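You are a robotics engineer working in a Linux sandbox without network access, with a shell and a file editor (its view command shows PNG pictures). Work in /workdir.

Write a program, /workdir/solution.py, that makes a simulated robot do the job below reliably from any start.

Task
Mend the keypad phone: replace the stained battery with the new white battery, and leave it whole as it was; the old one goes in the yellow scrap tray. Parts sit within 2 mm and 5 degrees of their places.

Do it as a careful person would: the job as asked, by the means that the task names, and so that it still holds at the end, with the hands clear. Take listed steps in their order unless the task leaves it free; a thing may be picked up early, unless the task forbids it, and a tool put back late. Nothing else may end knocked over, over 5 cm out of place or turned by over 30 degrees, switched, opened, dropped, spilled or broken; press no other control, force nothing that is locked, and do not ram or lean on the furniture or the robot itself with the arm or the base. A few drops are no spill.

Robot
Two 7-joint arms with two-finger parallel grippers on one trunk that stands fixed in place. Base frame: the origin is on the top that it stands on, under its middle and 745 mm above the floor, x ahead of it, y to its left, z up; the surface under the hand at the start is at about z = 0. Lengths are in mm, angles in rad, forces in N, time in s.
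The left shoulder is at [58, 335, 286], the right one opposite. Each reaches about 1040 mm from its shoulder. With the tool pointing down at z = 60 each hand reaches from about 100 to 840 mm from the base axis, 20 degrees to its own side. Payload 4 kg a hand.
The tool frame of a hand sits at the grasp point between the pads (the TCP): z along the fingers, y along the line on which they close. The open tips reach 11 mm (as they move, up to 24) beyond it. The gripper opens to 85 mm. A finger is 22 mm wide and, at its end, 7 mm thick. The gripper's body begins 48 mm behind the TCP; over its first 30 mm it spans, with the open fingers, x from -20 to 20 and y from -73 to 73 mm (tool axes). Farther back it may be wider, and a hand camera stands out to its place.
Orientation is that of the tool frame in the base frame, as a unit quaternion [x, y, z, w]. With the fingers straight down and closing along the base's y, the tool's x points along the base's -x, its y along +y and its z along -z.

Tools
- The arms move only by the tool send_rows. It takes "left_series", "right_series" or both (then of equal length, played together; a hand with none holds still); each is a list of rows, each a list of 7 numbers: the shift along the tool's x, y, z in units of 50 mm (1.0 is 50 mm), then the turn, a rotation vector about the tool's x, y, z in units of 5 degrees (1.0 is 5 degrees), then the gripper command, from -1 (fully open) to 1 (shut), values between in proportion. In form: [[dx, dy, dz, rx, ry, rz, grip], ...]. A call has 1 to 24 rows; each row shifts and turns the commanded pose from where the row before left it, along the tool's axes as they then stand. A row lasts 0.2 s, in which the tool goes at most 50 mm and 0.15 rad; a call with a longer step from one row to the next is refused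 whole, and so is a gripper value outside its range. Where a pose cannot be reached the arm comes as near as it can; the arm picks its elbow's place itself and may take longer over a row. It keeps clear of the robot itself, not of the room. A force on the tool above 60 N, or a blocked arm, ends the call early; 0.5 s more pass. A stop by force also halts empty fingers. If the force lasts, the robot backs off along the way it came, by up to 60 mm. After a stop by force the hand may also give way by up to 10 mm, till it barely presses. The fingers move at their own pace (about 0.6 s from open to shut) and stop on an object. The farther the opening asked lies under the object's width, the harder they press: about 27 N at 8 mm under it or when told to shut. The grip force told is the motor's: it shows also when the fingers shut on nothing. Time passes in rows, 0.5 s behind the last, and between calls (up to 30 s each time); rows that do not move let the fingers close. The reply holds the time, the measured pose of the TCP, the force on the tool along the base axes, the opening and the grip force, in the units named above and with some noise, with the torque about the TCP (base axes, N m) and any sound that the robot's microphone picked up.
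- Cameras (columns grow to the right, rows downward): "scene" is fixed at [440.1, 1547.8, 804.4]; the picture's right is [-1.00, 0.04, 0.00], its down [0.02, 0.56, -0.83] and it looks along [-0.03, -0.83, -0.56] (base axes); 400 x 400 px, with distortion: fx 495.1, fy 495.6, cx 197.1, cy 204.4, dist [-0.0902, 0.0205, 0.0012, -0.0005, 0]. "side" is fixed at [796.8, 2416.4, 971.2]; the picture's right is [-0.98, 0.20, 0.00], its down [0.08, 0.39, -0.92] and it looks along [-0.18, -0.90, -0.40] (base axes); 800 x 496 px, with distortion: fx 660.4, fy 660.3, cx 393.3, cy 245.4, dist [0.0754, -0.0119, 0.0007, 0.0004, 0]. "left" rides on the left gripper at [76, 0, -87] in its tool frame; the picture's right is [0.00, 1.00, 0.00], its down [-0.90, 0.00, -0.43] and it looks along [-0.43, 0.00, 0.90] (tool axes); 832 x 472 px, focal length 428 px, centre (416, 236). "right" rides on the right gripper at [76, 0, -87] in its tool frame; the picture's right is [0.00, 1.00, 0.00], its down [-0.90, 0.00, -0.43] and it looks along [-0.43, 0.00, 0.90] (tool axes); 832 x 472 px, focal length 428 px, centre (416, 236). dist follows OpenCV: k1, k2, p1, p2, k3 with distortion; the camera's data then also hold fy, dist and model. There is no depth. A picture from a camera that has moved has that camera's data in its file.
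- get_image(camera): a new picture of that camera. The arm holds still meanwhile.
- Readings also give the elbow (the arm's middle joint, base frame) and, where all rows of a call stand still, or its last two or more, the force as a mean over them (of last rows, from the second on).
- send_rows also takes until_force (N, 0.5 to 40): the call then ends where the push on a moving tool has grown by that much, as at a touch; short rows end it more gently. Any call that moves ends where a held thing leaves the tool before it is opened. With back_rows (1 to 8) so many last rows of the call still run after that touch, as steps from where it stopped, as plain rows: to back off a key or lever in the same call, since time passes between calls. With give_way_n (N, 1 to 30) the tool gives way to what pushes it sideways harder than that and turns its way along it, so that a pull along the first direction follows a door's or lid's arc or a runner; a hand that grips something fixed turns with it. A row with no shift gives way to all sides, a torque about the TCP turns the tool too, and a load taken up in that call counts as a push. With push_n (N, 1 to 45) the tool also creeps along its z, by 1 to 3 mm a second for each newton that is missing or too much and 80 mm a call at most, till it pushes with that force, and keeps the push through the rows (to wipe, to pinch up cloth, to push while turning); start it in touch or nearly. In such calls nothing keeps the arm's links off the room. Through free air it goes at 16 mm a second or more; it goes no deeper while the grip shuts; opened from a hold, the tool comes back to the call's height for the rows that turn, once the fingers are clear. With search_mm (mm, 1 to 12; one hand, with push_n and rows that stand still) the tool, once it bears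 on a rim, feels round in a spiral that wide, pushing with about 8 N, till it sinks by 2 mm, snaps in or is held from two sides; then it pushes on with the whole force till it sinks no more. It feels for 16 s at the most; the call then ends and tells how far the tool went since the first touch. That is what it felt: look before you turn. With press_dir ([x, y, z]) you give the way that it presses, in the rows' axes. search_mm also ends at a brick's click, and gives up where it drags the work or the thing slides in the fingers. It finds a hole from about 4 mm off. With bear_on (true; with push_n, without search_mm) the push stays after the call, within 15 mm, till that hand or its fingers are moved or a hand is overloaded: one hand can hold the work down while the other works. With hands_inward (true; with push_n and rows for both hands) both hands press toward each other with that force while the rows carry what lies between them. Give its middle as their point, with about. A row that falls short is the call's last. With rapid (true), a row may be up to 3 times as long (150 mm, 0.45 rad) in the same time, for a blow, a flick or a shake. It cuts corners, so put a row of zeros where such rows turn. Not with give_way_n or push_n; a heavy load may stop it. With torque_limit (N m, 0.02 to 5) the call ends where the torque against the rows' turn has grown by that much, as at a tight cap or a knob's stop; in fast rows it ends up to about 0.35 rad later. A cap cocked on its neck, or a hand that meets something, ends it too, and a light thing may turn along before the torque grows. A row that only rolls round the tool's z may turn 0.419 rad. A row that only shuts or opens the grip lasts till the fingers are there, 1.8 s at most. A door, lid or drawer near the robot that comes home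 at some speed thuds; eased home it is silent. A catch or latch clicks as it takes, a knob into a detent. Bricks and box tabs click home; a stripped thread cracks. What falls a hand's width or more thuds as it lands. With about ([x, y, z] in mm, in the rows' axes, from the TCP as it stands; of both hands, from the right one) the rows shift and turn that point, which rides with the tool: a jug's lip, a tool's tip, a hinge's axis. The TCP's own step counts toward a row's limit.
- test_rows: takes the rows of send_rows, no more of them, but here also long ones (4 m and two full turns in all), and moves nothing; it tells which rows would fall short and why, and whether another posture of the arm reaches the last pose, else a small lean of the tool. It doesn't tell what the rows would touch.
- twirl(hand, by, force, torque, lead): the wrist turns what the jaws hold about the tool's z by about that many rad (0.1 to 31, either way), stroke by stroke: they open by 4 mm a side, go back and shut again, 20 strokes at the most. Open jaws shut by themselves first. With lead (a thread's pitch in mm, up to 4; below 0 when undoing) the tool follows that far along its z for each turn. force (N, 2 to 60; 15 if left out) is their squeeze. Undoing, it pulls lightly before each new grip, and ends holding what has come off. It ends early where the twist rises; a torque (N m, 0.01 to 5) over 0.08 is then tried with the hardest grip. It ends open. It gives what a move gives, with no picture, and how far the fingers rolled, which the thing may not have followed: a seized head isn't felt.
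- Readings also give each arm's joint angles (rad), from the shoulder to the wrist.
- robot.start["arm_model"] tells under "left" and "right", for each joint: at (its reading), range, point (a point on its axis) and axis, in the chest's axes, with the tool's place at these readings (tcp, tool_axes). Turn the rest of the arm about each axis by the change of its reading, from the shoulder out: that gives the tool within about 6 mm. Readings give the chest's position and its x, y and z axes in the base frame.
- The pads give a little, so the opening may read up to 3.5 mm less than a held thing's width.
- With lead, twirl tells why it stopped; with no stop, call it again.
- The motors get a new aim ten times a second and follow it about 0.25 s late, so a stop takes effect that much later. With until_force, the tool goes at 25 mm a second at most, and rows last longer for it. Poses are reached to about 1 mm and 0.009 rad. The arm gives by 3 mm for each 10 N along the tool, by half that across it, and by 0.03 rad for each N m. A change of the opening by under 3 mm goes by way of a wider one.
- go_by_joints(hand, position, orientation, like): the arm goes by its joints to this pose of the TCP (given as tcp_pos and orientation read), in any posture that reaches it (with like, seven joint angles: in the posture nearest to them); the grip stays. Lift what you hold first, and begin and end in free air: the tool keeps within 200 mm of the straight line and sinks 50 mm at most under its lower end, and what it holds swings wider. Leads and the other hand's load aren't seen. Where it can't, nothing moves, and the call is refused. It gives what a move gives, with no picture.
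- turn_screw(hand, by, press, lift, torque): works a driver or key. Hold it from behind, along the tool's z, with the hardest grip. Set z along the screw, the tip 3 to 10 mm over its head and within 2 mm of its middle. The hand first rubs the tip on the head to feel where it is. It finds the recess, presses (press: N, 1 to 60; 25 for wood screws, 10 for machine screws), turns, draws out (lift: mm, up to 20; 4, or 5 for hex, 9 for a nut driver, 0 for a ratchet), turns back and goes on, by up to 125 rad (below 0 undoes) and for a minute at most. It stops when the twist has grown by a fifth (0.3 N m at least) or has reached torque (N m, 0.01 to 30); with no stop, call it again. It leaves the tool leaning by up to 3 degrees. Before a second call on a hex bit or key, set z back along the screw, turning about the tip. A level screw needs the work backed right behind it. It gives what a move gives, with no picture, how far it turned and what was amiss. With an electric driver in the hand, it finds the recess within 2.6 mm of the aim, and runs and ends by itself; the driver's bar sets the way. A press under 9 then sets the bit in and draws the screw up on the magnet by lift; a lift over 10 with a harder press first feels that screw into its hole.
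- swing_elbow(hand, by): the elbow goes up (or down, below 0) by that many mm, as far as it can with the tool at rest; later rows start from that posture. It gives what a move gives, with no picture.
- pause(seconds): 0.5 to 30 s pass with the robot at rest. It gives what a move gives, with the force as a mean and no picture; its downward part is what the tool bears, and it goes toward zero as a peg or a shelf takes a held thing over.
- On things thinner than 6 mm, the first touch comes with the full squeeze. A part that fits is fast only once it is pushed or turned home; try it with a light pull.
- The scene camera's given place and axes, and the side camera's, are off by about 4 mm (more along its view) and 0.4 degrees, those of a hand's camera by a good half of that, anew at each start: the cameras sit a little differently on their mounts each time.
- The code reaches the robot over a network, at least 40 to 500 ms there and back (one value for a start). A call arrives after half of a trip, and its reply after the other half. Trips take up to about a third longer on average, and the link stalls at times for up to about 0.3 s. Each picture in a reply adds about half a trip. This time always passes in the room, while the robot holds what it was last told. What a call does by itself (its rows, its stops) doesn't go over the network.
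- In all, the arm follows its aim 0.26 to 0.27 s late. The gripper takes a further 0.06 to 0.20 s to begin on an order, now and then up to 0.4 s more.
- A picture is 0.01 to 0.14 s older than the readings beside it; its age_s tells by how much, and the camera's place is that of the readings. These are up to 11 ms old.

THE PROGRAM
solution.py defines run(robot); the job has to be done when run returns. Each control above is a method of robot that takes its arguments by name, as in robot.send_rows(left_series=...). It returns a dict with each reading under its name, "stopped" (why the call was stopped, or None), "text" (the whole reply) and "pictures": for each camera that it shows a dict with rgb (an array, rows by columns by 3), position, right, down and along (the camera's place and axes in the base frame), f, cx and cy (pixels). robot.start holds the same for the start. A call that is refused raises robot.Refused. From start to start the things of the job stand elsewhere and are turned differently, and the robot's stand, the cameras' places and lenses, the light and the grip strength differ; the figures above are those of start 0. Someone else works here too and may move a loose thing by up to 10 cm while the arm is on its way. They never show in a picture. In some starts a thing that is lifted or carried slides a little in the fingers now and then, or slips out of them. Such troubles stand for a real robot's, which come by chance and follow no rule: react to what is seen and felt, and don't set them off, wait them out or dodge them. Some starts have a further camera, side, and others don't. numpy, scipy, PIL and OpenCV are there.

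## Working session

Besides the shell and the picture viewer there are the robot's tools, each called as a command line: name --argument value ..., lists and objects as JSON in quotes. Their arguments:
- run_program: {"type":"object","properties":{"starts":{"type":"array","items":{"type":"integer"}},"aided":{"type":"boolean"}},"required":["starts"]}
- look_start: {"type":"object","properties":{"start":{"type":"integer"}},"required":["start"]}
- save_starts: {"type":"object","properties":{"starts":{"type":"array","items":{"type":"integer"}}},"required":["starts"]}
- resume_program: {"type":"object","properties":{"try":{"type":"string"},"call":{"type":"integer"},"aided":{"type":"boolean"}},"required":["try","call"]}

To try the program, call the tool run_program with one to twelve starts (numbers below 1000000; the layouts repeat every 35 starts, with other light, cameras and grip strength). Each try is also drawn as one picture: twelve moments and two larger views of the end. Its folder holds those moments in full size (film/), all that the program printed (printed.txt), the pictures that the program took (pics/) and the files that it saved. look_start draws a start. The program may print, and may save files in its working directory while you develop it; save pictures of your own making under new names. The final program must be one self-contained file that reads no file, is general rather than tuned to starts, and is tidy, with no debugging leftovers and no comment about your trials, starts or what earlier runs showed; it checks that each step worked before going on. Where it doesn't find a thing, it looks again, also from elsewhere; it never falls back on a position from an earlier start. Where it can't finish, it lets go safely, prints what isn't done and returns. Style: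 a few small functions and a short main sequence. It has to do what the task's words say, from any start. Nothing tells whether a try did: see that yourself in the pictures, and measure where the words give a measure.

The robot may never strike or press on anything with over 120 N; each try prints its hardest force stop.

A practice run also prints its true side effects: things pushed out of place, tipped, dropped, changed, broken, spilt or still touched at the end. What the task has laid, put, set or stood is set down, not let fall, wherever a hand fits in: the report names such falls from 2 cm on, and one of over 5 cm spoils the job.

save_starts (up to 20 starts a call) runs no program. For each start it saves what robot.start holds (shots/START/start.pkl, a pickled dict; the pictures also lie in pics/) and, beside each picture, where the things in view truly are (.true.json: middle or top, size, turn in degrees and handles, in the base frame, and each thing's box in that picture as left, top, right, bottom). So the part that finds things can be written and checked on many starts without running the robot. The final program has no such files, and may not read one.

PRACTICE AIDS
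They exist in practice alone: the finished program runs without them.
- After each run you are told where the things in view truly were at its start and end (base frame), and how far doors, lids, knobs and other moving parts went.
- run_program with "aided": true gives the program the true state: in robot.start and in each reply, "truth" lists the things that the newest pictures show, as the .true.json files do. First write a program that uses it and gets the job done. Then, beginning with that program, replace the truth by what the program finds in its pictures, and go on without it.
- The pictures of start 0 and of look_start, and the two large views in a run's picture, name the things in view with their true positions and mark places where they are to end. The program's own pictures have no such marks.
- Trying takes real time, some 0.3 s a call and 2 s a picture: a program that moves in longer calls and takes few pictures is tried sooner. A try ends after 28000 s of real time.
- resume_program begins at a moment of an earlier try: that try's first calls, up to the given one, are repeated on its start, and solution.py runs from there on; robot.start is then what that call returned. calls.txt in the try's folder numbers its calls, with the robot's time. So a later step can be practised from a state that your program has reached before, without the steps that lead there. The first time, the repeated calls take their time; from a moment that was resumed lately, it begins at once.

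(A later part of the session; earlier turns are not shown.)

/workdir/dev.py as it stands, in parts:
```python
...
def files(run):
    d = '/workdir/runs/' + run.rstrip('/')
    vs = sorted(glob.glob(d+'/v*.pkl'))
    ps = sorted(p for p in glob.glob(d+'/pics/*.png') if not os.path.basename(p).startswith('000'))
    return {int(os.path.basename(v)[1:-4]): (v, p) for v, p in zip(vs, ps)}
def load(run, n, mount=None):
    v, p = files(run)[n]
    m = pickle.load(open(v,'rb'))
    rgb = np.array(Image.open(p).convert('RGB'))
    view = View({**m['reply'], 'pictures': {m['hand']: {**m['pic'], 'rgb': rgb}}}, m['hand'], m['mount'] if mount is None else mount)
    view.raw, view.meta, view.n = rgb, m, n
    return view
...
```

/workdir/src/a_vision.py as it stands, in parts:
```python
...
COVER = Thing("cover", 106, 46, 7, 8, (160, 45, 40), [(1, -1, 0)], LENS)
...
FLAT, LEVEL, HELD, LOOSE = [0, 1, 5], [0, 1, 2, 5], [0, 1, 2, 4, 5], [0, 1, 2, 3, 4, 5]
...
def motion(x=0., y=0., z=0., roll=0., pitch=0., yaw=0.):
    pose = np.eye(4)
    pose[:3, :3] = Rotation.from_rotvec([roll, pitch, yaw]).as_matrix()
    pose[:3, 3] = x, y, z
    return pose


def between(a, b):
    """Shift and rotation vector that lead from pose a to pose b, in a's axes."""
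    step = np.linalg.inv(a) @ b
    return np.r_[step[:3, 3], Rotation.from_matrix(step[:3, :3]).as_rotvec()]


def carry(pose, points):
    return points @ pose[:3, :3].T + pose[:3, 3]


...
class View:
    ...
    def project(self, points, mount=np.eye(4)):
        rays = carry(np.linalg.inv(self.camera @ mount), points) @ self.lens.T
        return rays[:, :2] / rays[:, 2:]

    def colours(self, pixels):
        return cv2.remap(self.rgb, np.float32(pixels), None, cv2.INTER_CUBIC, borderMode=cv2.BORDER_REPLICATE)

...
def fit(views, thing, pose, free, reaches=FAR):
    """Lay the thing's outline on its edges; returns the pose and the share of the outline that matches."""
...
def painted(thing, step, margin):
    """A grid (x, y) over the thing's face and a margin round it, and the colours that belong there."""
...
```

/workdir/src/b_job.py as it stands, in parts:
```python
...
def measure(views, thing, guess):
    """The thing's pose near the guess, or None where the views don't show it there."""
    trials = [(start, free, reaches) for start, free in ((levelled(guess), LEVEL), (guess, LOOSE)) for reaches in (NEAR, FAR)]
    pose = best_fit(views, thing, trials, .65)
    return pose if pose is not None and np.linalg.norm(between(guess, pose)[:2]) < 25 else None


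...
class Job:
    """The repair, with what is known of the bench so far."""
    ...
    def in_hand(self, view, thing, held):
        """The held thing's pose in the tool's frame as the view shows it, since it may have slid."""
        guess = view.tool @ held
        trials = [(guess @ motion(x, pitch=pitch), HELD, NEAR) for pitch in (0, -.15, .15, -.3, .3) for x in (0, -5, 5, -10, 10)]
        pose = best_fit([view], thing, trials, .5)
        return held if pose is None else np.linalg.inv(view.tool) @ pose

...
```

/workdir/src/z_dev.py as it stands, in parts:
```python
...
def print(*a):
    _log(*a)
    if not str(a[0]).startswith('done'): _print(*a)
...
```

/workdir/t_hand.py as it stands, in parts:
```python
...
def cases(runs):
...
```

```bash
cd /workdir && cat > t_tex.py <<'E'
from t_hand import *
from scipy.optimize import minimize
STEP=.4
def detail(view, thing, pose, margin):
    x, y, _ = painted(thing, STEP, margin)
    pixels = view.project(carry(pose, np.dstack([x, y, 0 * x]).reshape(-1, 3))).reshape(*x.shape, 2)
    shade = np.log(view.colours(pixels).clip(0).mean(2) + 20)
    return shade - cv2.GaussianBlur(shade, (0, 0), 3)
def follow(face, view, thing, guess):
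    def peak(pose, margin):
        _, score, _, cell = cv2.minMaxLoc(cv2.matchTemplate(detail(view, thing, pose, margin - 1), face, cv2.TM_CCOEFF_NORMED))
        return score, pose @ motion(*np.multiply(cell, STEP) - margin)
    _, pose = max((peak(guess @ motion(z=z, pitch=pitch), 12) for z in (-3, 0) for pitch in np.linspace(-.4, .4, 9)), key=lambda f: f[0])
    def moved(c): return pose @ motion(*(c @ np.eye(6)[HELD] * [1, 1, 1, .02, .02, .02]))
    r = minimize(lambda c: -peak(moved(c), 0)[0], np.zeros(5), method="Nelder-Mead", options={"initial_simplex": np.vstack([np.zeros(5), np.eye(5)]), "xatol": .03, "fatol": 1e-4})
    return moved(r.x), -r.fun, r.nfev
if __name__=='__main__':
    rng=np.random.default_rng(0)
    for run,n,thing,held in cases(sorted(glob.glob('runs/013_*')+glob.glob('runs/014_*'))[int(sys.argv[2])::2]):
        if thing.name[0]!=sys.argv[1]: continue
        v=load(run,n); out=[]
        m=max(k for k in files(run) if k<n); ref=load(run,m)
        rp,_=fit([ref],thing,ref.tool@held,FLAT,(2,1))
        face=detail(ref,thing,rp,-1)
        t0=time.time()
        for k in range(3):
            d=motion() if k==0 else motion(rng.uniform(-9,9),0,rng.uniform(0,3),pitch=rng.uniform(-.3,.3))
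            p,sc,nf=follow(face,v,thing,v.tool@held@d)
            e=between(v.tool@held,p); e[3:]*=57.3
            out.append(' '.join(f'{x:5.1f}' for x in e[[0,1,2,4,5]])+f' {sc:.2f} {nf}'+('*' if abs(e[0])>1.5 or abs(e[4])>3.5 else ' '))
        print(run,n,'|'.join(out),f'{time.time()-t0:.0f}s',flush=True)
E
export OMP_NUM_THREADS=1 OPENBLAS_NUM_THREADS=1; (timeout 500 python3 t_tex.py w 0 > a.txt 2>&1; timeout 300 python3 t_tex.py c 0 >> a.txt 2>&1 ) & timeout 500 python3 t_tex.py w 1; timeout 300 python3 t_tex.py c 1; wait; cat a.txt
```

```text
013_start10 85   0.5   0.5  -0.1   0.1  -0.6 0.96 103 | -0.6   0.4  -1.6   1.3  -0.8 0.95 124 |  0.4   0.5  -0.3   0.2  -0.7 0.96 230  9s
013_start4 88  -0.3   0.1   0.1   0.1  -0.5 0.96 87 | -0.8   0.1  -0.5   0.6  -0.5 0.96 95 | -0.7   0.1  -0.4   0.5  -0.6 0.96 82  5s
013_start9 82  -0.0  -0.0  -0.2   0.1  -0.1 0.97 89 | -0.2  -0.0  -0.4   0.3  -0.1 0.97 307 | -0.1  -0.0  -0.3   0.2  -0.1 0.97 98  9s
013_start9 115   0.4  -0.1   0.2   0.3  -0.2 0.98 93 |  0.3  -0.0   0.2   0.3  -0.2 0.98 222 |  0.3  -0.0   0.2   0.3  -0.2 0.98 230  10s
014_start11 80   0.4  -0.0   0.1   0.0  -0.0 0.97 81 |  0.6  -0.0   0.3  -0.1  -0.0 0.97 175 |  0.5  -0.0   0.3  -0.1  -0.0 0.97 145  7s
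014_start11 108  -0.3   0.1  -0.0  -0.0   0.1 0.96 71 | -0.3   0.1   0.0  -0.0   0.1 0.96 163 | -0.3   0.1  -0.0  -0.1   0.1 0.96 191  9s
014_start15 83   0.4   0.0   0.2  -0.4  -0.0 0.97 110 |  0.1   0.0  -0.3  -0.0  -0.1 0.97 241 |  0.1   0.0  -0.2  -0.1  -0.1 0.97 195  10s
014_start17 82   0.0  -0.6   0.3  -0.5  -0.3 0.97 112 | -1.4  -0.7  -1.7   1.1  -0.4 0.96 127 | -0.5  -0.6  -0.5   0.1  -0.3 0.97 204  9s
014_start19 83   0.2  -1.1   0.1  -0.0  -1.1 0.96 92 |  0.3  -1.1   0.1  -0.1  -1.1 0.96 213 |  0.3  -1.1   0.1  -0.1  -1.1 0.96 199  10s
014_start19 110  -0.5   0.0  -0.4  -0.1  -0.2 0.98 155 | -0.5   0.0  -0.4  -0.1  -0.2 0.98 155 | -1.6   0.0  -1.8   1.0  -0.3 0.96 104* 8s
014_start9 79   0.3  -0.2   0.2   0.4   0.0 0.97 81 |  0.5  -0.2   0.4   0.2   0.0 0.97 224 |  0.5  -0.2   0.4   0.1   0.0 0.97 211  9s
014_start9 107   0.2   0.1  -0.3  -0.0   0.0 0.98 138 |  0.2   0.1  -0.3  -0.1   0.0 0.98 204 |  2.0   0.1   2.3  -2.1   0.3 0.90 144* 8s
013_start10 111  -0.7   0.4  -0.9   0.8   0.1 0.95 152 | -0.7   0.4  -0.9   0.8   0.1 0.95 152 |  0.6   0.4   0.2  -2.9   0.2 0.83 116  7s
013_start4 120  -0.2   1.1   0.0   0.4   0.1 0.92 104 | -0.2   1.0   0.2   0.3   0.1 0.92 117 | -0.4   1.1  -0.2   0.6   0.1 0.92 105  6s
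013_start9 137  -0.2   0.4  -0.4   0.4  -0.0 0.93 140 | -1.1   0.5  -2.2   2.0   0.0 0.90 130 | -0.2   0.4   1.0   2.6  -0.0 0.86 176  7s
014_start11 129  -0.9  -0.2  -0.5   0.6  -0.0 0.92 155 | -1.4  -0.2  -1.4   1.3   0.1 0.91 103 | -0.9  -0.2   0.8   2.7   0.0 0.87 205  7s
014_start15 104  -1.0  -0.8  -1.3   0.6  -0.2 0.93 189 | -1.3  -0.9   0.8   5.4   0.0 0.81 139*| -1.4  -0.9   0.5   5.7   0.0 0.81 130* 8s
014_start17 103  -0.7  -0.2  -0.7   0.3  -0.2 0.94 160 | -0.7  -0.2  -0.8   0.4  -0.2 0.94 176 | -0.6  -0.3   2.2   4.6  -0.1 0.78 127* 8s
014_start19 131  -1.2  -0.8  -1.0   0.6  -0.5 0.93 160 | -1.1  -0.8   0.5   2.6  -0.5 0.87 132 | -1.2  -0.8   1.7   5.2  -0.4 0.83 139* 7s
014_start9 128  -0.7  -0.1  -0.2   0.3   0.1 0.93 97 | -0.8  -0.2  -0.4   0.5   0.2 0.93 154 | -0.8  -0.2  -1.8  -1.3   0.3 0.86 150  7s
013_start14 84  -0.1   0.3   0.0   0.1   0.2 0.95 85 | -0.2   0.3  -0.1   0.2   0.2 0.95 188 | -0.2   0.3  -0.0   0.2   0.2 0.95 190  8s
013_start14 112  -0.3   1.2   0.0  -0.1   0.7 0.97 89 | -0.4   1.2  -0.1   0.0   0.7 0.97 160 | -0.5   1.3  -0.3   0.2   0.7 0.97 104  7s
013_start5 83   0.5   0.9   0.3  -0.5  -0.5 0.97 102 | -0.1   0.9  -0.5   0.1  -0.5 0.97 237 | -0.1   0.9  -0.5   0.1  -0.6 0.97 95  8s
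014_start1 77  -0.7  -0.8  -0.9  -0.0  -0.3 0.96 174 | -0.7  -0.8  -0.9  -0.0  -0.3 0.96 151 | -0.6  -0.8  -0.8  -0.2  -0.3 0.96 88  9s
014_start14 79  -1.9  -0.6  -2.7   0.6  -0.5 0.96 85*| -1.1  -0.6  -1.5  -0.3  -0.4 0.96 82 | -1.1  -0.6  -1.6  -0.2  -0.4 0.96 156  6s
014_start14 106   0.1   0.5   0.1  -0.1   0.3 0.98 73 |  0.0   0.5   0.1  -0.0   0.3 0.98 169 |  0.0   0.5   0.1  -0.0   0.3 0.98 222  9s
014_start16 80   0.2  -0.6  -0.1   0.1  -0.3 0.97 99 |  0.2  -0.6   0.0   0.1  -0.3 0.97 238 |  0.2  -0.6   0.0   0.1  -0.3 0.97 192  10s
014_start16 108   0.0  -0.1   0.1   0.1   0.1 0.98 86 |  0.1  -0.1   0.2  -0.1   0.1 0.98 155 |  0.2  -0.1   0.3  -0.1   0.1 0.98 177  8s
014_start16 135   0.4  -0.8  -0.4   0.0  -1.1 0.97 172 |  0.4  -0.8  -0.5   0.1  -1.1 0.97 210 |  0.4  -0.8  -0.5   0.1  -1.1 0.97 177  10s
014_start18 102  -0.9  -0.4  -0.6   0.3  -0.6 0.95 183 | -0.9  -0.4  -0.6   0.4  -0.6 0.95 185 | -0.9  -0.4  -0.6   0.3  -0.6 0.95 195  10s
014_start2 99  -0.8   0.5   0.2   0.0   0.7 0.96 127 | -0.7   0.5   0.3  -0.1   0.7 0.96 161 | -0.3   0.5   0.9  -0.5   0.7 0.95 95  7s
014_start3 77   0.4  -0.6   0.3  -0.1  -0.3 0.97 91 |  0.2  -0.6  -0.1   0.2  -0.4 0.98 102 |  0.2  -0.6  -0.0   0.2  -0.4 0.98 181  7s
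014_start3 105   0.5  -0.1   0.3  -0.4  -0.5 0.97 104 |  0.4  -0.1   0.0  -0.2  -0.5 0.97 100 |  0.8  -0.1   0.6  -0.7  -0.5 0.97 200  7s
013_start14 140  -0.8   0.7  -1.0   0.6   0.1 0.92 124 | -0.8   0.7  -1.0   0.6   0.1 0.92 155 | -0.4   1.5  -1.6  -1.8  -1.0 0.85 166  7s
013_start5 106  -0.3   1.1  -0.5   0.4  -0.3 0.92 169 | -0.3   1.1   0.9   2.4  -0.3 0.85 143 | -0.3   1.1  -0.6   0.4  -0.3 0.92 111  7s
014_start1 109  -0.1  -0.6   0.2  -0.2  -0.1 0.95 131 | -0.2  -0.6  -0.1   0.0  -0.1 0.95 202 | -0.2  -0.6   1.4   2.0  -0.0 0.89 180  8s
014_start14 129  -1.0   0.3  -0.4   0.3  -0.1 0.92 150 | -1.5   0.2  -1.2   0.9   0.0 0.92 90 | -1.9   0.4  -0.7   3.7  -0.3 0.85 136* 6s
014_start16 156  -0.4  -0.2  -0.9   0.3   0.1 0.94 151 | -0.5  -0.3   1.7   5.2   0.2 0.82 106*| -0.3  -0.6   3.5   7.7   0.6 0.78 165* 7s
014_start18 171   0.8   0.6   0.1   0.2  -0.0 0.86 122 | -0.4   0.6  -1.0   4.4   0.1 0.83 156*|  1.6   0.4   1.6  -1.1   0.3 0.85 82* 7s
014_start2 131  -0.8  -0.9  -0.7   0.6  -0.0 0.93 181 | -0.8  -0.9   0.7   2.7  -0.1 0.88 187 | -0.8  -0.7   1.9   5.3  -0.3 0.83 86* 8s
014_start3 127   0.4  -0.5   0.3   0.2   0.2 0.91 114 |  0.3  -0.6  -0.0   0.5   0.2 0.91 198 |  3.3  -0.5  -3.0 -12.5   0.2 0.75 130* 9s
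```

```bash
cd /workdir && cat > t_tex.py <<'E'
from t_hand import *
STEP=.4
def detail(view, thing, pose, margin=0):
    x, y, _ = painted(thing, STEP, margin - 1)
    pixels = view.project(carry(pose, np.dstack([x, y, 0 * x]).reshape(-1, 3))).reshape(*x.shape, 2)
    shade = np.log(view.colours(pixels).clip(0).mean(2) + 20)
    return shade - cv2.GaussianBlur(shade, (0, 0), 3)
def follow(face, view, thing, guess):
    def peak(pose, margin):
        _, score, _, cell = cv2.minMaxLoc(cv2.matchTemplate(detail(view, thing, pose, margin), face, cv2.TM_CCOEFF_NORMED))
        return score, pose @ motion(*np.multiply(cell, STEP) - margin)
    _, pose = max((peak(guess @ motion(z=z, pitch=pitch), 12) for z in (-3, 0) for pitch in np.linspace(-.4, .4, 17)), key=lambda f: f[0])
    probes = np.eye(6)[HELD] * [.2, .2, .2, .005, .005, .005]
    for _ in range(12):
        seen = detail(view, thing, pose).ravel()
        slopes = [(detail(view, thing, pose @ motion(*p)) - detail(view, thing, pose @ motion(*-p))).ravel() / 2 for p in probes]
        step = np.linalg.lstsq(np.transpose(slopes + [seen]), face.ravel(), rcond=None)[0]
        pose = pose @ motion(*step[:5] / step[5] @ probes)
    return pose, peak(pose, 0)[0], 0
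if __name__=='__main__':
    rng=np.random.default_rng(0)
    for run,n,thing,held in cases(sorted(glob.glob('runs/013_*')+glob.glob('runs/014_*'))[int(sys.argv[2])::2]):
        if thing.name[0]!=sys.argv[1]: continue
        v=load(run,n); out=[]
        m=max(k for k in files(run) if k<n); ref=load(run,m)
        rp,_=fit([ref],thing,ref.tool@held,FLAT,(2,1))
        face=detail(ref,thing,rp)
        t0=time.time()
        for k in range(3):
            d=motion() if k==0 else motion(rng.uniform(-9,9),0,rng.uniform(0,3),pitch=rng.uniform(-.3,.3))
            p,sc,nf=follow(face,v,thing,v.tool@held@d)
            e=between(v.tool@held,p); e[3:]*=57.3
            out.append(' '.join(f'{x:5.1f}' for x in e[[0,1,2,4,5]])+f' {sc:.2f}'+('*' if abs(e[0])>1.5 or abs(e[4])>3.5 else ' '))
        t0=time.time()-t0
        e=between(held,Job.in_hand(None,v,thing,held)); e[3:]*=57.3
        print(run,n,'|'.join(out),f'{t0:.0f}s', 'edge',' '.join(f'{x:5.1f}' for x in e[[0,1,2,4,5]]),flush=True)
E
export OMP_NUM_THREADS=1 OPENBLAS_NUM_THREADS=1; (timeout 500 python3 t_tex.py w 0 > a.txt 2>&1; timeout 300 python3 t_tex.py c 0 >> a.txt 2>&1 ) & timeout 500 python3 t_tex.py w 1; timeout 300 python3 t_tex.py c 1; wait; cat a.txt
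```

```text
013_start10 85   0.6   0.5   0.0   0.0  -0.6 0.96 |  0.5   0.5  -0.0   0.1  -0.6 0.96 |  0.6   0.5   0.0   0.0  -0.6 0.96  7s edge   1.4   0.6   1.3  -0.9  -0.6
013_start4 88   0.0   0.1   0.6  -0.3  -0.5 0.96 |  0.0   0.1   0.6  -0.3  -0.5 0.96 |  0.0   0.1   0.6  -0.3  -0.5 0.96  7s edge   0.3   0.1   1.1  -0.4  -0.8
013_start9 82  -0.1  -0.0  -0.3   0.2  -0.1 0.97 | -0.1  -0.0  -0.3   0.2  -0.1 0.97 | -0.1  -0.0  -0.3   0.2  -0.1 0.97  7s edge   0.8  -0.2   3.0   4.7   0.1
013_start9 115   0.3  -0.1   0.1   0.4  -0.2 0.98 |  0.3  -0.1   0.1   0.4  -0.2 0.98 |  0.3  -0.1   0.1   0.4  -0.2 0.98  7s edge   0.8  -0.1   0.8  -0.4  -0.1
014_start11 80   0.6  -0.0   0.3  -0.1  -0.0 0.97 |  0.6  -0.0   0.3  -0.1  -0.0 0.97 |  0.6  -0.0   0.3  -0.1  -0.0 0.97  7s edge   0.6  -0.1   0.2  -0.5   0.2
014_start11 108  -0.1   0.1   0.3  -0.3   0.1 0.96 | -0.1   0.1   0.3  -0.3   0.1 0.96 | -0.1   0.1   0.3  -0.3   0.1 0.96  7s edge  -0.4   0.1  -0.2  -0.5   0.1
014_start15 83   0.1   0.0  -0.2  -0.1  -0.1 0.97 |  0.1   0.0  -0.2  -0.1  -0.1 0.97 |  0.1   0.0  -0.2  -0.1  -0.1 0.97  7s edge   0.5  -0.0   0.4  -0.6  -0.2
014_start17 82  -0.3  -0.6  -0.2  -0.2  -0.3 0.97 | -0.3  -0.6  -0.1  -0.2  -0.3 0.97 | -0.3  -0.6  -0.2  -0.1  -0.3 0.97  7s edge   0.6  -0.5   1.2  -1.1  -0.6
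014_start19 83   0.2  -1.1  -0.0   0.0  -1.1 0.96 |  0.2  -1.1   0.0   0.0  -1.1 0.96 |  0.2  -1.1  -0.0   0.0  -1.1 0.96  7s edge   0.7  -1.2   0.7  -0.7  -1.0
014_start19 110  -0.7   0.0  -0.7   0.1  -0.2 0.98 | -0.7   0.0  -0.7   0.1  -0.2 0.98 | -0.7   0.0  -0.7   0.1  -0.2 0.98  7s edge  -0.2  -0.0   0.1  -0.3  -0.1
014_start9 79   0.3  -0.2   0.1   0.4   0.0 0.97 |  0.3  -0.2   0.2   0.3   0.0 0.97 |  0.3  -0.2   0.1   0.4   0.0 0.97  7s edge   1.0  -0.3   1.3  -0.2   0.2
014_start9 107   0.3   0.1  -0.2  -0.1   0.0 0.98 |  0.3   0.1  -0.2  -0.1   0.0 0.98 |  0.3   0.1  -0.2  -0.1   0.0 0.98  7s edge   0.7  -0.1   0.4  -0.7   0.1
013_start10 111  -0.7   0.4  -1.0   0.9   0.1 0.95 | -0.8   0.4  -1.1   0.9   0.1 0.95 | -0.7   0.4  -1.0   0.9   0.1 0.95  5s edge   0.2   0.5   0.6  -0.1   0.1
013_start4 120  -0.2   1.1   0.1   0.3   0.1 0.92 | -0.2   1.1   0.1   0.4   0.1 0.92 | -0.2   1.1   0.1   0.3   0.1 0.92  5s edge   0.0   1.0   0.6  -0.0   0.1
013_start9 137  -0.3   0.4  -0.5   0.6   0.0 0.93 | -0.3   0.4  -0.6   0.7   0.0 0.93 | -0.3   0.4   0.9   2.7  -0.0 0.86  5s edge   0.2   0.4   0.4  -0.1   0.0
014_start11 129  -1.0  -0.2  -0.7   0.8   0.0 0.92 | -1.0  -0.2  -0.7   0.8   0.0 0.92 | -0.9  -0.2   0.8   2.7   0.0 0.87  5s edge   0.0  -0.2   1.0  -0.1   0.1
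014_start15 104  -0.9  -0.8  -0.9   0.3  -0.1 0.93 | -1.4  -0.9   1.8   8.2   0.1 0.79*| -1.3  -0.9   0.8   5.4  -0.0 0.81* 5s edge  -0.4  -0.8  -0.1   0.1  -0.1
014_start17 103  -0.8  -0.2  -0.9   0.4  -0.2 0.94 | -0.7  -0.2  -0.8   0.4  -0.2 0.94 | -0.7  -0.2   1.9   4.8  -0.2 0.78* 5s edge  -0.3  -0.2   0.0  -0.0  -0.2
014_start19 131  -1.2  -0.8  -1.0   0.6  -0.5 0.93 | -1.1  -0.7   0.5   2.7  -0.5 0.87 | -1.2  -0.8   1.7   5.2  -0.5 0.83* 5s edge  -0.4  -0.8   0.4  -0.2  -0.4
014_start9 128  -0.8  -0.2  -0.5   0.6   0.1 0.93 | -0.8  -0.2  -0.4   0.5   0.1 0.93 | -0.8  -0.2  -0.4   0.5   0.1 0.93  5s edge  -0.3  -0.2   0.5  -0.0   0.2
013_start14 84  -0.4   0.3  -0.3   0.4   0.2 0.95 | -0.4   0.3  -0.4   0.4   0.2 0.95 | -0.4   0.3  -0.3   0.4   0.2 0.95  7s edge   0.1   0.1   1.7   3.3   0.8
013_start14 112  -0.3   1.3   0.0  -0.1   0.7 0.97 | -0.3   1.3   0.0  -0.1   0.7 0.97 | -0.3   1.3   0.1  -0.1   0.7 0.97  7s edge  -0.1   1.2   0.3  -0.2   0.8
013_start5 83  -0.0   0.9  -0.5   0.1  -0.6 0.97 | -0.1   0.9  -0.5   0.1  -0.6 0.97 | -0.0   0.9  -0.5   0.1  -0.6 0.97  7s edge   1.0   1.0   1.2  -0.8  -0.4
014_start1 77  -0.4  -0.8  -0.4  -0.5  -0.3 0.96 | -0.4  -0.8  -0.5  -0.4  -0.3 0.96 | -0.4  -0.8  -0.5  -0.5  -0.3 0.96  7s edge   0.2  -0.8   0.8  -0.9  -0.1
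014_start14 79  -1.0  -0.6  -1.5  -0.3  -0.4 0.96 | -1.0  -0.6  -1.4  -0.4  -0.4 0.96 | -1.0  -0.6  -1.4  -0.4  -0.4 0.96  7s edge  -0.0  -0.5   0.2  -0.6  -0.3
014_start14 106  -0.2   0.5  -0.2   0.2   0.3 0.97 | -0.2   0.5  -0.3   0.3   0.3 0.97 | -0.2   0.5  -0.3   0.2   0.3 0.97  7s edge   0.3   0.5   0.4  -0.5   0.4
014_start16 80   0.3  -0.6   0.2  -0.0  -0.3 0.97 |  0.3  -0.6   0.2  -0.0  -0.3 0.97 |  0.3  -0.6   0.1  -0.0  -0.3 0.97  7s edge   1.1  -0.9   3.4   5.3   0.3
014_start16 108   0.0  -0.1   0.1   0.0   0.1 0.98 |  0.0  -0.1   0.1   0.1   0.1 0.98 |  0.0  -0.1   0.1   0.0   0.1 0.98  7s edge   0.0  -0.0   0.0  -0.3  -0.1
014_start16 135   0.4  -0.8  -0.5   0.1  -1.1 0.97 |  0.4  -0.8  -0.5   0.1  -1.1 0.97 |  0.4  -0.8  -0.5   0.1  -1.1 0.97  7s edge   1.0  -0.8   0.4  -1.0  -1.1
014_start18 102  -0.7  -0.4  -0.3   0.1  -0.6 0.95 | -0.7  -0.4  -0.2   0.1  -0.6 0.95 | -0.8  -0.4  -0.5   0.3  -0.6 0.95  7s edge   0.4  -0.1   1.4  -1.3  -0.6
014_start2 99  -0.6   0.5   0.5  -0.3   0.7 0.96 | -0.6   0.5   0.5  -0.3   0.7 0.96 | -0.6   0.5   0.5  -0.3   0.7 0.96  7s edge  -0.4   0.5   0.8  -0.6   0.5
014_start3 77   0.2  -0.6  -0.0   0.2  -0.4 0.98 |  0.2  -0.6  -0.0   0.2  -0.4 0.98 |  0.2  -0.6  -0.0   0.2  -0.4 0.98  7s edge   1.0  -0.6   1.2  -0.7  -0.3
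014_start3 105   0.4  -0.1   0.0  -0.2  -0.5 0.97 |  0.4  -0.1   0.0  -0.2  -0.5 0.97 |  0.4  -0.1   0.0  -0.2  -0.5 0.97  7s edge   1.2   0.0   1.3  -1.0  -0.7
013_start14 140  -0.7   0.7  -0.9   0.5   0.2 0.92 | -0.7   0.7  -0.9   0.5   0.2 0.92 | -0.7   0.7  -0.9   0.5   0.2 0.92  5s edge  -0.0   0.7   0.3  -0.1   0.2
013_start5 106  -0.3   1.1  -0.5   0.3  -0.3 0.92 | -0.1   1.1  -0.1   0.1  -0.3 0.91 | -0.3   1.1  -0.5   0.4  -0.3 0.92  5s edge  -0.0   1.1   0.1  -0.2  -0.3
014_start1 109  -0.3  -0.6  -0.2   0.1  -0.1 0.95 | -0.3  -0.6  -0.3   0.2  -0.1 0.95 | -0.2  -0.6   1.4   2.0  -0.0 0.89  5s edge  -0.0  -0.6   0.2  -0.0  -0.1
014_start14 129  -1.3   0.3  -0.9   0.6  -0.1 0.92 | -1.4   0.3  -1.1   0.7  -0.1 0.92 | -1.6   0.3  -0.1   3.2  -0.1 0.86* 5s edge  -0.6   0.3   0.4  -0.1   0.0
014_start16 156  -0.4  -0.2  -0.9   0.3   0.1 0.94 | -0.4  -0.3   1.8   5.1   0.1 0.82*| -0.6  -0.5   2.8   8.5   0.4 0.78* 5s edge   0.1  -0.2   0.1  -0.1   0.1
014_start18 171  -0.2   0.7  -1.9   1.7  -0.2 0.87 | -0.2   0.7  -1.9   1.7  -0.2 0.87 |  0.5   0.6  -0.6   0.6  -0.1 0.87  5s edge   0.4   0.5  -0.8   0.1   0.1
014_start2 131  -0.7  -0.9  -0.6   0.5  -0.0 0.93 | -0.7  -0.9  -0.7   0.5  -0.0 0.93 | -0.8  -0.7   2.0   5.2  -0.3 0.83* 5s edge  -0.1  -1.0   0.5  -0.1   0.0
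014_start3 127  -0.1  -0.6  -0.7   1.0   0.2 0.91 |  0.1  -0.6  -0.4   0.7   0.2 0.91 |  0.0  -0.6  -0.4   0.8   0.2 0.91  5s edge   0.4  -0.5   0.3   0.3   0.2
```

```bash
cd /workdir && python3 - <<'E'
import json,glob
for f in glob.glob('shots/20/pics/*.true.json'):
    for t in json.load(open(f))['things']:
        if 'rest' in t['name'] or 'phone' in t['name']: print({k:v for k,v in t.items() if k!='box'})
E
grep -E "CAL|SPOT" runs/014_start20/log.txt; grep -E "FIT (tray|white)" runs/014_start20/log.txt | head -8; sed -n '95,110p' runs/014_start20/calls.txt | cut -c1-150
cat > t_cov.py <<'E'
from t_hand import *
rng=np.random.default_rng(0)
for run,n,thing,held in cases(sorted(glob.glob('runs/013_*')+glob.glob('runs/014_*'))):
    if thing is not COVER: continue
    v=load(run,n); out=[]
    for k in range(5):
        d=motion() if k==0 else motion(rng.uniform(-7,7),0,rng.uniform(0,3),pitch=rng.uniform(-.2,.2))
        p=measure([v],thing,v.tool@held@d)
        if p is None: out.append('none'); continue
        e=between(v.tool@held,p); e[3:]*=57.3
        out.append(' '.join(f'{x:5.1f}' for x in e[[0,2,3,4]]))
    print(run,n,'|'.join(out),flush=True)
E
python3 t_cov.py
```

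```text
{'name': 'keypad phone', 'centre': [463.0, 520.0, 30.0], 'size': [106.0, 46.0, 12.0], 'yaw': -135.0, 'tilt': 0, 'foot_top_z': [24.0, 36.0]}
{'name': 'iron phone holder', 'centre': [463.0, 520.0, 15.0], 'size': [170.0, 90.0, 29.0], 'yaw': -135.0, 'tilt': 0, 'foot_top_z': [0.0, 29.0]}
{'name': 'battery rest', 'centre': [466.0, 668.0, 7.0], 'size': [84.0, 60.0, 13.0], 'yaw': -122.0, 'tilt': 0, 'foot_top_z': [0.0, 13.0]}
{'name': 'keypad phone', 'centre': [463.0, 520.0, 30.0], 'size': [106.0, 46.0, 12.0], 'yaw': -135.0, 'tilt': 0, 'foot_top_z': [24.0, 36.0]}
{'name': 'iron phone holder', 'centre': [463.0, 520.0, 15.0], 'size': [170.0, 90.0, 29.0], 'yaw': -135.0, 'tilt': 0, 'foot_top_z': [0.0, 29.0]}
{'name': 'battery rest', 'centre': [466.0, 668.0, 7.0], 'size': [84.0, 60.0, 13.0], 'yaw': -122.0, 'tilt': 0, 'foot_top_z': [0.0, 13.0]}
{'name': 'keypad phone', 'centre': [463.0, 520.0, 30.0], 'size': [106.0, 46.0, 12.0], 'yaw': -135.0, 'tilt': 0, 'foot_top_z': [24.0, 36.0]}
{'name': 'iron phone holder', 'centre': [463.0, 520.0, 15.0], 'size': [170.0, 90.0, 29.0], 'yaw': -135.0, 'tilt': 0, 'foot_top_z': [0.0, 29.0]}
{'name': 'battery rest', 'centre': [466.0, 668.0, 7.0], 'size': [84.0, 60.0, 13.0], 'yaw': -122.0, 'tilt': 0, 'foot_top_z': [0.0, 13.0]}
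{'name': 'keypad phone', 'centre': [463.0, 520.0, 30.0], 'size': [106.0, 46.0, 12.0], 'yaw': -135.0, 'tilt': 0, 'foot_top_z': [24.0, 36.0]}
{'name': 'iron phone holder', 'centre': [463.0, 520.0, 15.0], 'size': [170.0, 90.0, 29.0], 'yaw': -135.0, 'tilt': 0, 'foot_top_z': [0.0, 29.0]}
{'name': 'battery rest', 'centre': [466.0, 668.0, 7.0], 'size': [84.0, 60.0, 13.0], 'yaw': -122.0, 'tilt': 0, 'foot_top_z': [0.0, 13.0]}
     CAL [0.82 2.16 -0.02 0.06 -0.21 0.08] ['[463.05 520.01 39.06 0.00 0.00 44.77]', '[463.01 519.91 13.92 0.00 0.00 44.76]']
     SPOT [345.87 575.56 7.92 0.00 0.00 44.76] [-44. 122.]
     FIT tray [27, 29] free4 match 0.98 [324.29 396.61 28.33 0.00 0.00 44.87] TRUE [325.0, 396.0, 14.0] -135.0 0
     FIT tray [27, 29] free4 match 0.98 [324.29 396.62 28.34 0.00 0.00 44.87] TRUE [325.0, 396.0, 14.0] -135.0 0
     FIT white battery [23, 25, 27, 29] free4 match 1.00 [466.43 668.15 19.66 0.00 0.00 58.03] TRUE [466.0, 668.0, 16.0] -122.0 0
     FIT white battery [23, 25, 27, 29] free4 match 1.00 [466.43 668.15 19.67 0.00 0.00 58.03] TRUE [466.0, 668.0, 16.0] -122.0 0
     FIT tray [62] free3 match 1.00 [325.26 396.38 28.34 0.00 0.00 44.77] TRUE [325.0, 396.0, 14.0] -135.0 0
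     FIT tray [68] free4 match 1.00 [325.24 396.39 28.02 0.00 0.00 44.75] TRUE [325.0, 396.0, 14.0] -135.0 0
     FIT white battery [72] free4 match 1.00 [466.22 667.77 19.47 0.00 0.00 57.93] TRUE [466.0, 668.0, 16.0] -122.0 0
     FIT white battery [72, 74] free4 match 1.00 [466.18 667.86 19.60 0.00 0.00 57.96] TRUE [466.0, 668.0, 16.0] -122.0 0
95 154.3 s send_rows
96 156.2 s send_rows
97 156.4 s get_image
98 158.9 s send_rows
99 159.0 s get_image
100 161.2 s send_rows
101 162.7 s send_rows
102 163.7 s send_rows
103 165.0 s send_rows
104 166.1 s send_rows
105 166.3 s get_image
106 167.6 s send_rows
107 168.5 s send_rows
108 168.7 s get_image
109 171.4 s send_rows
110 172.6 s send_rows
013_start10 111   0.1   0.4  -0.2   0.2|  0.1   0.4  -0.2   0.2|  0.1   0.4  -0.2   0.2|  0.1   0.4  -0.2   0.2|  0.1   0.4  -0.2   0.2
013_start14 140  -0.0   0.2   0.0   0.0| -0.0   0.2   0.0   0.0| -0.1   0.2   0.0   0.0| -0.0   0.2   0.0   0.0| -0.0   0.2   0.0   0.0
013_start4 120   0.0   0.7  -0.0  -0.1|  0.0   0.7  -0.0  -0.1|  0.0   0.7  -0.0  -0.1|  0.0   0.7  -0.0  -0.1|  0.0   0.7  -0.0  -0.1
013_start5 106  -0.0   0.1  -0.0  -0.1| -0.0   0.1  -0.0  -0.1| -0.0   0.1  -0.0  -0.1| -0.0   0.1  -0.0  -0.1| -0.0   0.1  -0.0  -0.1
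013_start9 137   0.2   0.4  -0.0  -0.1|  0.0   0.3  -0.0  -0.1|  0.2   0.4  -0.0  -0.1|  0.2   0.4  -0.0  -0.1|  0.2   0.4  -0.0  -0.1
014_start1 109  -0.1   0.3   0.2  -0.2| -0.1   0.3   0.2  -0.2| -0.1   0.3   0.2  -0.2| -0.1   0.3   0.2  -0.2| -0.1   0.2   0.2  -0.2
014_start11 129   0.0   1.0  -0.2  -0.1|  0.0   1.0  -0.2  -0.1|  0.0   1.0  -0.2  -0.1|  0.0   1.0  -0.2  -0.1|  0.0   1.0  -0.2  -0.1
014_start14 129  -0.6   0.4  -0.0   0.0| -0.6   0.4  -0.0   0.0| -0.6   0.4  -0.0   0.0| -0.6   0.4  -0.0   0.0| -0.6   0.4  -0.0   0.0
014_start15 104  -0.3  -0.1   0.3   0.1| -0.4  -0.1   0.3   0.1| -0.3  -0.1   0.3   0.1| -0.3  -0.1   0.3   0.1| -0.3  -0.1   0.3   0.1
014_start16 156   0.1   0.1  -0.0  -0.1| -0.1  -0.1  -0.0  -0.1| -0.0  -0.0  -0.0  -0.1|  0.1   0.1  -0.0  -0.1|  0.0   0.0  -0.0  -0.1
014_start17 103  -0.3  -0.1   0.0   0.1| -0.3  -0.1   0.0   0.1| -0.3  -0.1   0.0   0.1| -0.3  -0.1   0.0   0.1| -0.3  -0.1   0.0   0.1
014_start18 171   0.4  -0.8  -0.0   0.2|  0.4  -0.8  -0.0   0.2|  0.4  -0.8  -0.0   0.2|  0.4  -0.8  -0.0   0.2|  0.4  -0.8  -0.0   0.2
014_start19 131  -0.4   0.3  -0.0  -0.1| -0.4   0.3  -0.0  -0.1| -0.4   0.3  -0.0  -0.1| -0.4   0.3  -0.0  -0.1| -0.4   0.3  -0.0  -0.1
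014_start2 131  -0.1   0.4  -0.1   0.0| -0.1   0.4  -0.1   0.0| -0.1   0.4  -0.1   0.0| -0.1   0.4  -0.1   0.0| -0.1   0.4  -0.1   0.0
014_start3 127   0.5   0.5  -0.1   0.0|  0.5   0.5  -0.1   0.0|  0.5   0.5  -0.1   0.0|  0.5   0.5  -0.1   0.0|  0.5   0.5  -0.1   0.0
014_start9 128  -0.3   0.5  -0.1   0.0| -0.3   0.5  -0.1   0.0| -0.3   0.5  -0.1   0.0| -0.3   0.5  -0.1   0.0| -0.3   0.5  -0.1   0.0
```

```bash
cd /workdir && sed -i 's/thing is not COVER/thing is not NEW/' t_cov.py && python3 t_cov.py
```

```text
013_start10 85   1.4   1.3   0.3  -0.9|  1.4   1.4   0.3  -0.9|  1.5   4.4  -1.1   8.2|  1.4   1.3   0.3  -0.9|  1.4   1.3   0.3  -0.9
013_start14 84  -0.2  -0.0   0.1  -0.1| -0.2  -0.0   0.1  -0.1|  0.1   1.7   1.6   3.3|  3.0   6.0   0.1  -0.1|  0.1   1.7   1.7   3.3
013_start14 112  -0.2   0.1  -0.0   0.0| -0.2   0.1  -0.0   0.0| -0.2   0.1  -0.0   0.0| -0.2   0.1  -0.0   0.0| -0.2   0.1  -0.0   0.0
013_start4 88  -0.1   0.5  -0.2   0.1| -0.1   0.5  -0.2   0.1| -0.1   0.5  -0.2   0.1| -0.1   0.5  -0.2   0.1| -0.1   0.5  -0.2   0.1
013_start5 83   1.0   1.2   0.0  -0.8|  0.2  -0.0   0.0   0.1|  0.2  -0.0   0.0   0.1|  1.0   1.2   0.0  -0.8|  1.0   1.2   0.0  -0.8
013_start9 82   0.3   0.2  -0.3   0.0|  0.3   0.2  -0.3   0.0|  0.3   0.2  -0.3   0.0|  0.9   3.1  -2.0   4.6|  0.9   3.1  -2.0   4.6
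013_start9 115   0.2  -0.1   0.4   0.4|  0.2  -0.1   0.4   0.4|  0.2  -0.1   0.4   0.4|  0.2  -0.1   0.4   0.4|  0.2  -0.1   0.4   0.4
014_start1 77  -0.2  -0.0   0.1  -0.1| -0.2  -0.0   0.1  -0.1| -0.2  -0.0   0.1  -0.1| -0.2  -0.0   0.1  -0.1| -0.2  -0.0   0.1  -0.1
014_start11 80   0.1  -0.4  -0.0   0.1|none|  0.1  -0.5  -0.0   0.1|  0.1  -0.4  -0.0   0.1|  0.1  -0.4  -0.0   0.1
014_start11 108  -0.8  -0.8   0.1   0.0| -7.1  -8.1 -11.7  16.6|none| -0.8  -0.8   0.1   0.0|none
014_start14 79  -0.5  -0.5   0.0  -0.1| -0.1   1.5   1.3   3.5| -0.5  -0.5   0.0  -0.1| -0.5  -0.5   0.0  -0.1| -0.5  -0.5   0.0  -0.1
014_start14 106   0.4   0.5   0.9  -0.4|  0.4   0.5   0.9  -0.4| -0.1  -0.0  -0.0   0.4| -0.1  -0.0  -0.0   0.4|  0.4   0.5   0.9  -0.4
014_start15 83   0.1  -0.2   0.1  -0.0|  0.1  -0.2   0.1  -0.0|  0.1  -0.2   0.1  -0.0|none|  0.1  -0.2   0.1  -0.0
014_start16 80   0.7   0.7  -0.1   0.0|  0.7   0.7  -0.1   0.0|  1.2   3.5  -0.6   5.3|  0.7   0.7  -0.1   0.0|  0.7   0.7  -0.1   0.0
014_start16 108  -0.2  -0.4   0.2   0.2| -0.2  -0.4   0.2   0.2| -0.2  -0.4   0.2   0.2| -0.2  -0.4   0.2   0.2| -0.2  -0.4   0.2   0.2
014_start16 135   1.0   0.4   0.7  -1.0|  1.0   0.4   0.7  -1.0|  1.0   0.4   0.7  -1.0|  1.0   0.4   0.8  -1.0|  1.0   0.4   0.7  -1.0
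014_start17 82   2.8   5.8  -0.3  -0.2|  2.8   5.8  -0.3  -0.2|  0.6   2.4  -0.3   2.4|  0.6   2.4  -1.1   2.4|  0.6   2.4   0.6   2.3
014_start18 102   0.3   1.4  -1.9  -1.2|  0.3   1.4  -1.9  -1.2| -1.1  -1.0  -0.3   0.5|  0.3   1.4  -1.9  -1.2|  0.3   1.4  -1.9  -1.2
014_start19 83   0.2   0.0  -0.2  -0.2|  0.2   0.0  -0.2  -0.2|  0.2   0.0  -0.2  -0.2|none|  0.2   0.0  -0.2  -0.2
014_start19 110  -0.7  -0.7   0.1   0.3| -0.7  -0.7   0.1   0.3| -0.7  -0.7   0.1   0.3|none| -0.7  -0.7   0.1   0.3
014_start2 99  -0.4   0.8  -0.5  -0.6| -1.1  -0.3   0.0   0.2| -0.4   0.8  -0.6  -0.6| -0.4   0.8  -0.5  -0.6| -0.4   0.8   0.0  -0.6
014_start3 77   0.4   0.3  -0.1   0.1|none|  1.0   3.3  -0.9   5.5|  0.4   0.3  -0.1   0.1|  1.0   3.3  -1.2   5.5
014_start3 105   0.2  -0.2   0.0   0.1|  1.2   3.8   3.1   5.5|none|  1.2   1.3  -0.7  -1.0|  0.3  -0.1   0.0   0.1
014_start9 79   1.0   2.9  -1.3   4.3|  1.0   2.9  -1.3   4.3|  1.0   2.9  -1.3   4.3|  1.0   2.9  -1.3   4.3|  1.0   2.9  -1.3   4.3
014_start9 107   0.7   0.7  -0.1   0.2|  0.8   0.6   3.0  -0.7|  0.8   3.1  -1.3   7.1|  0.8   0.5   1.4  -0.4|  0.7   0.7  -0.1   0.2
```

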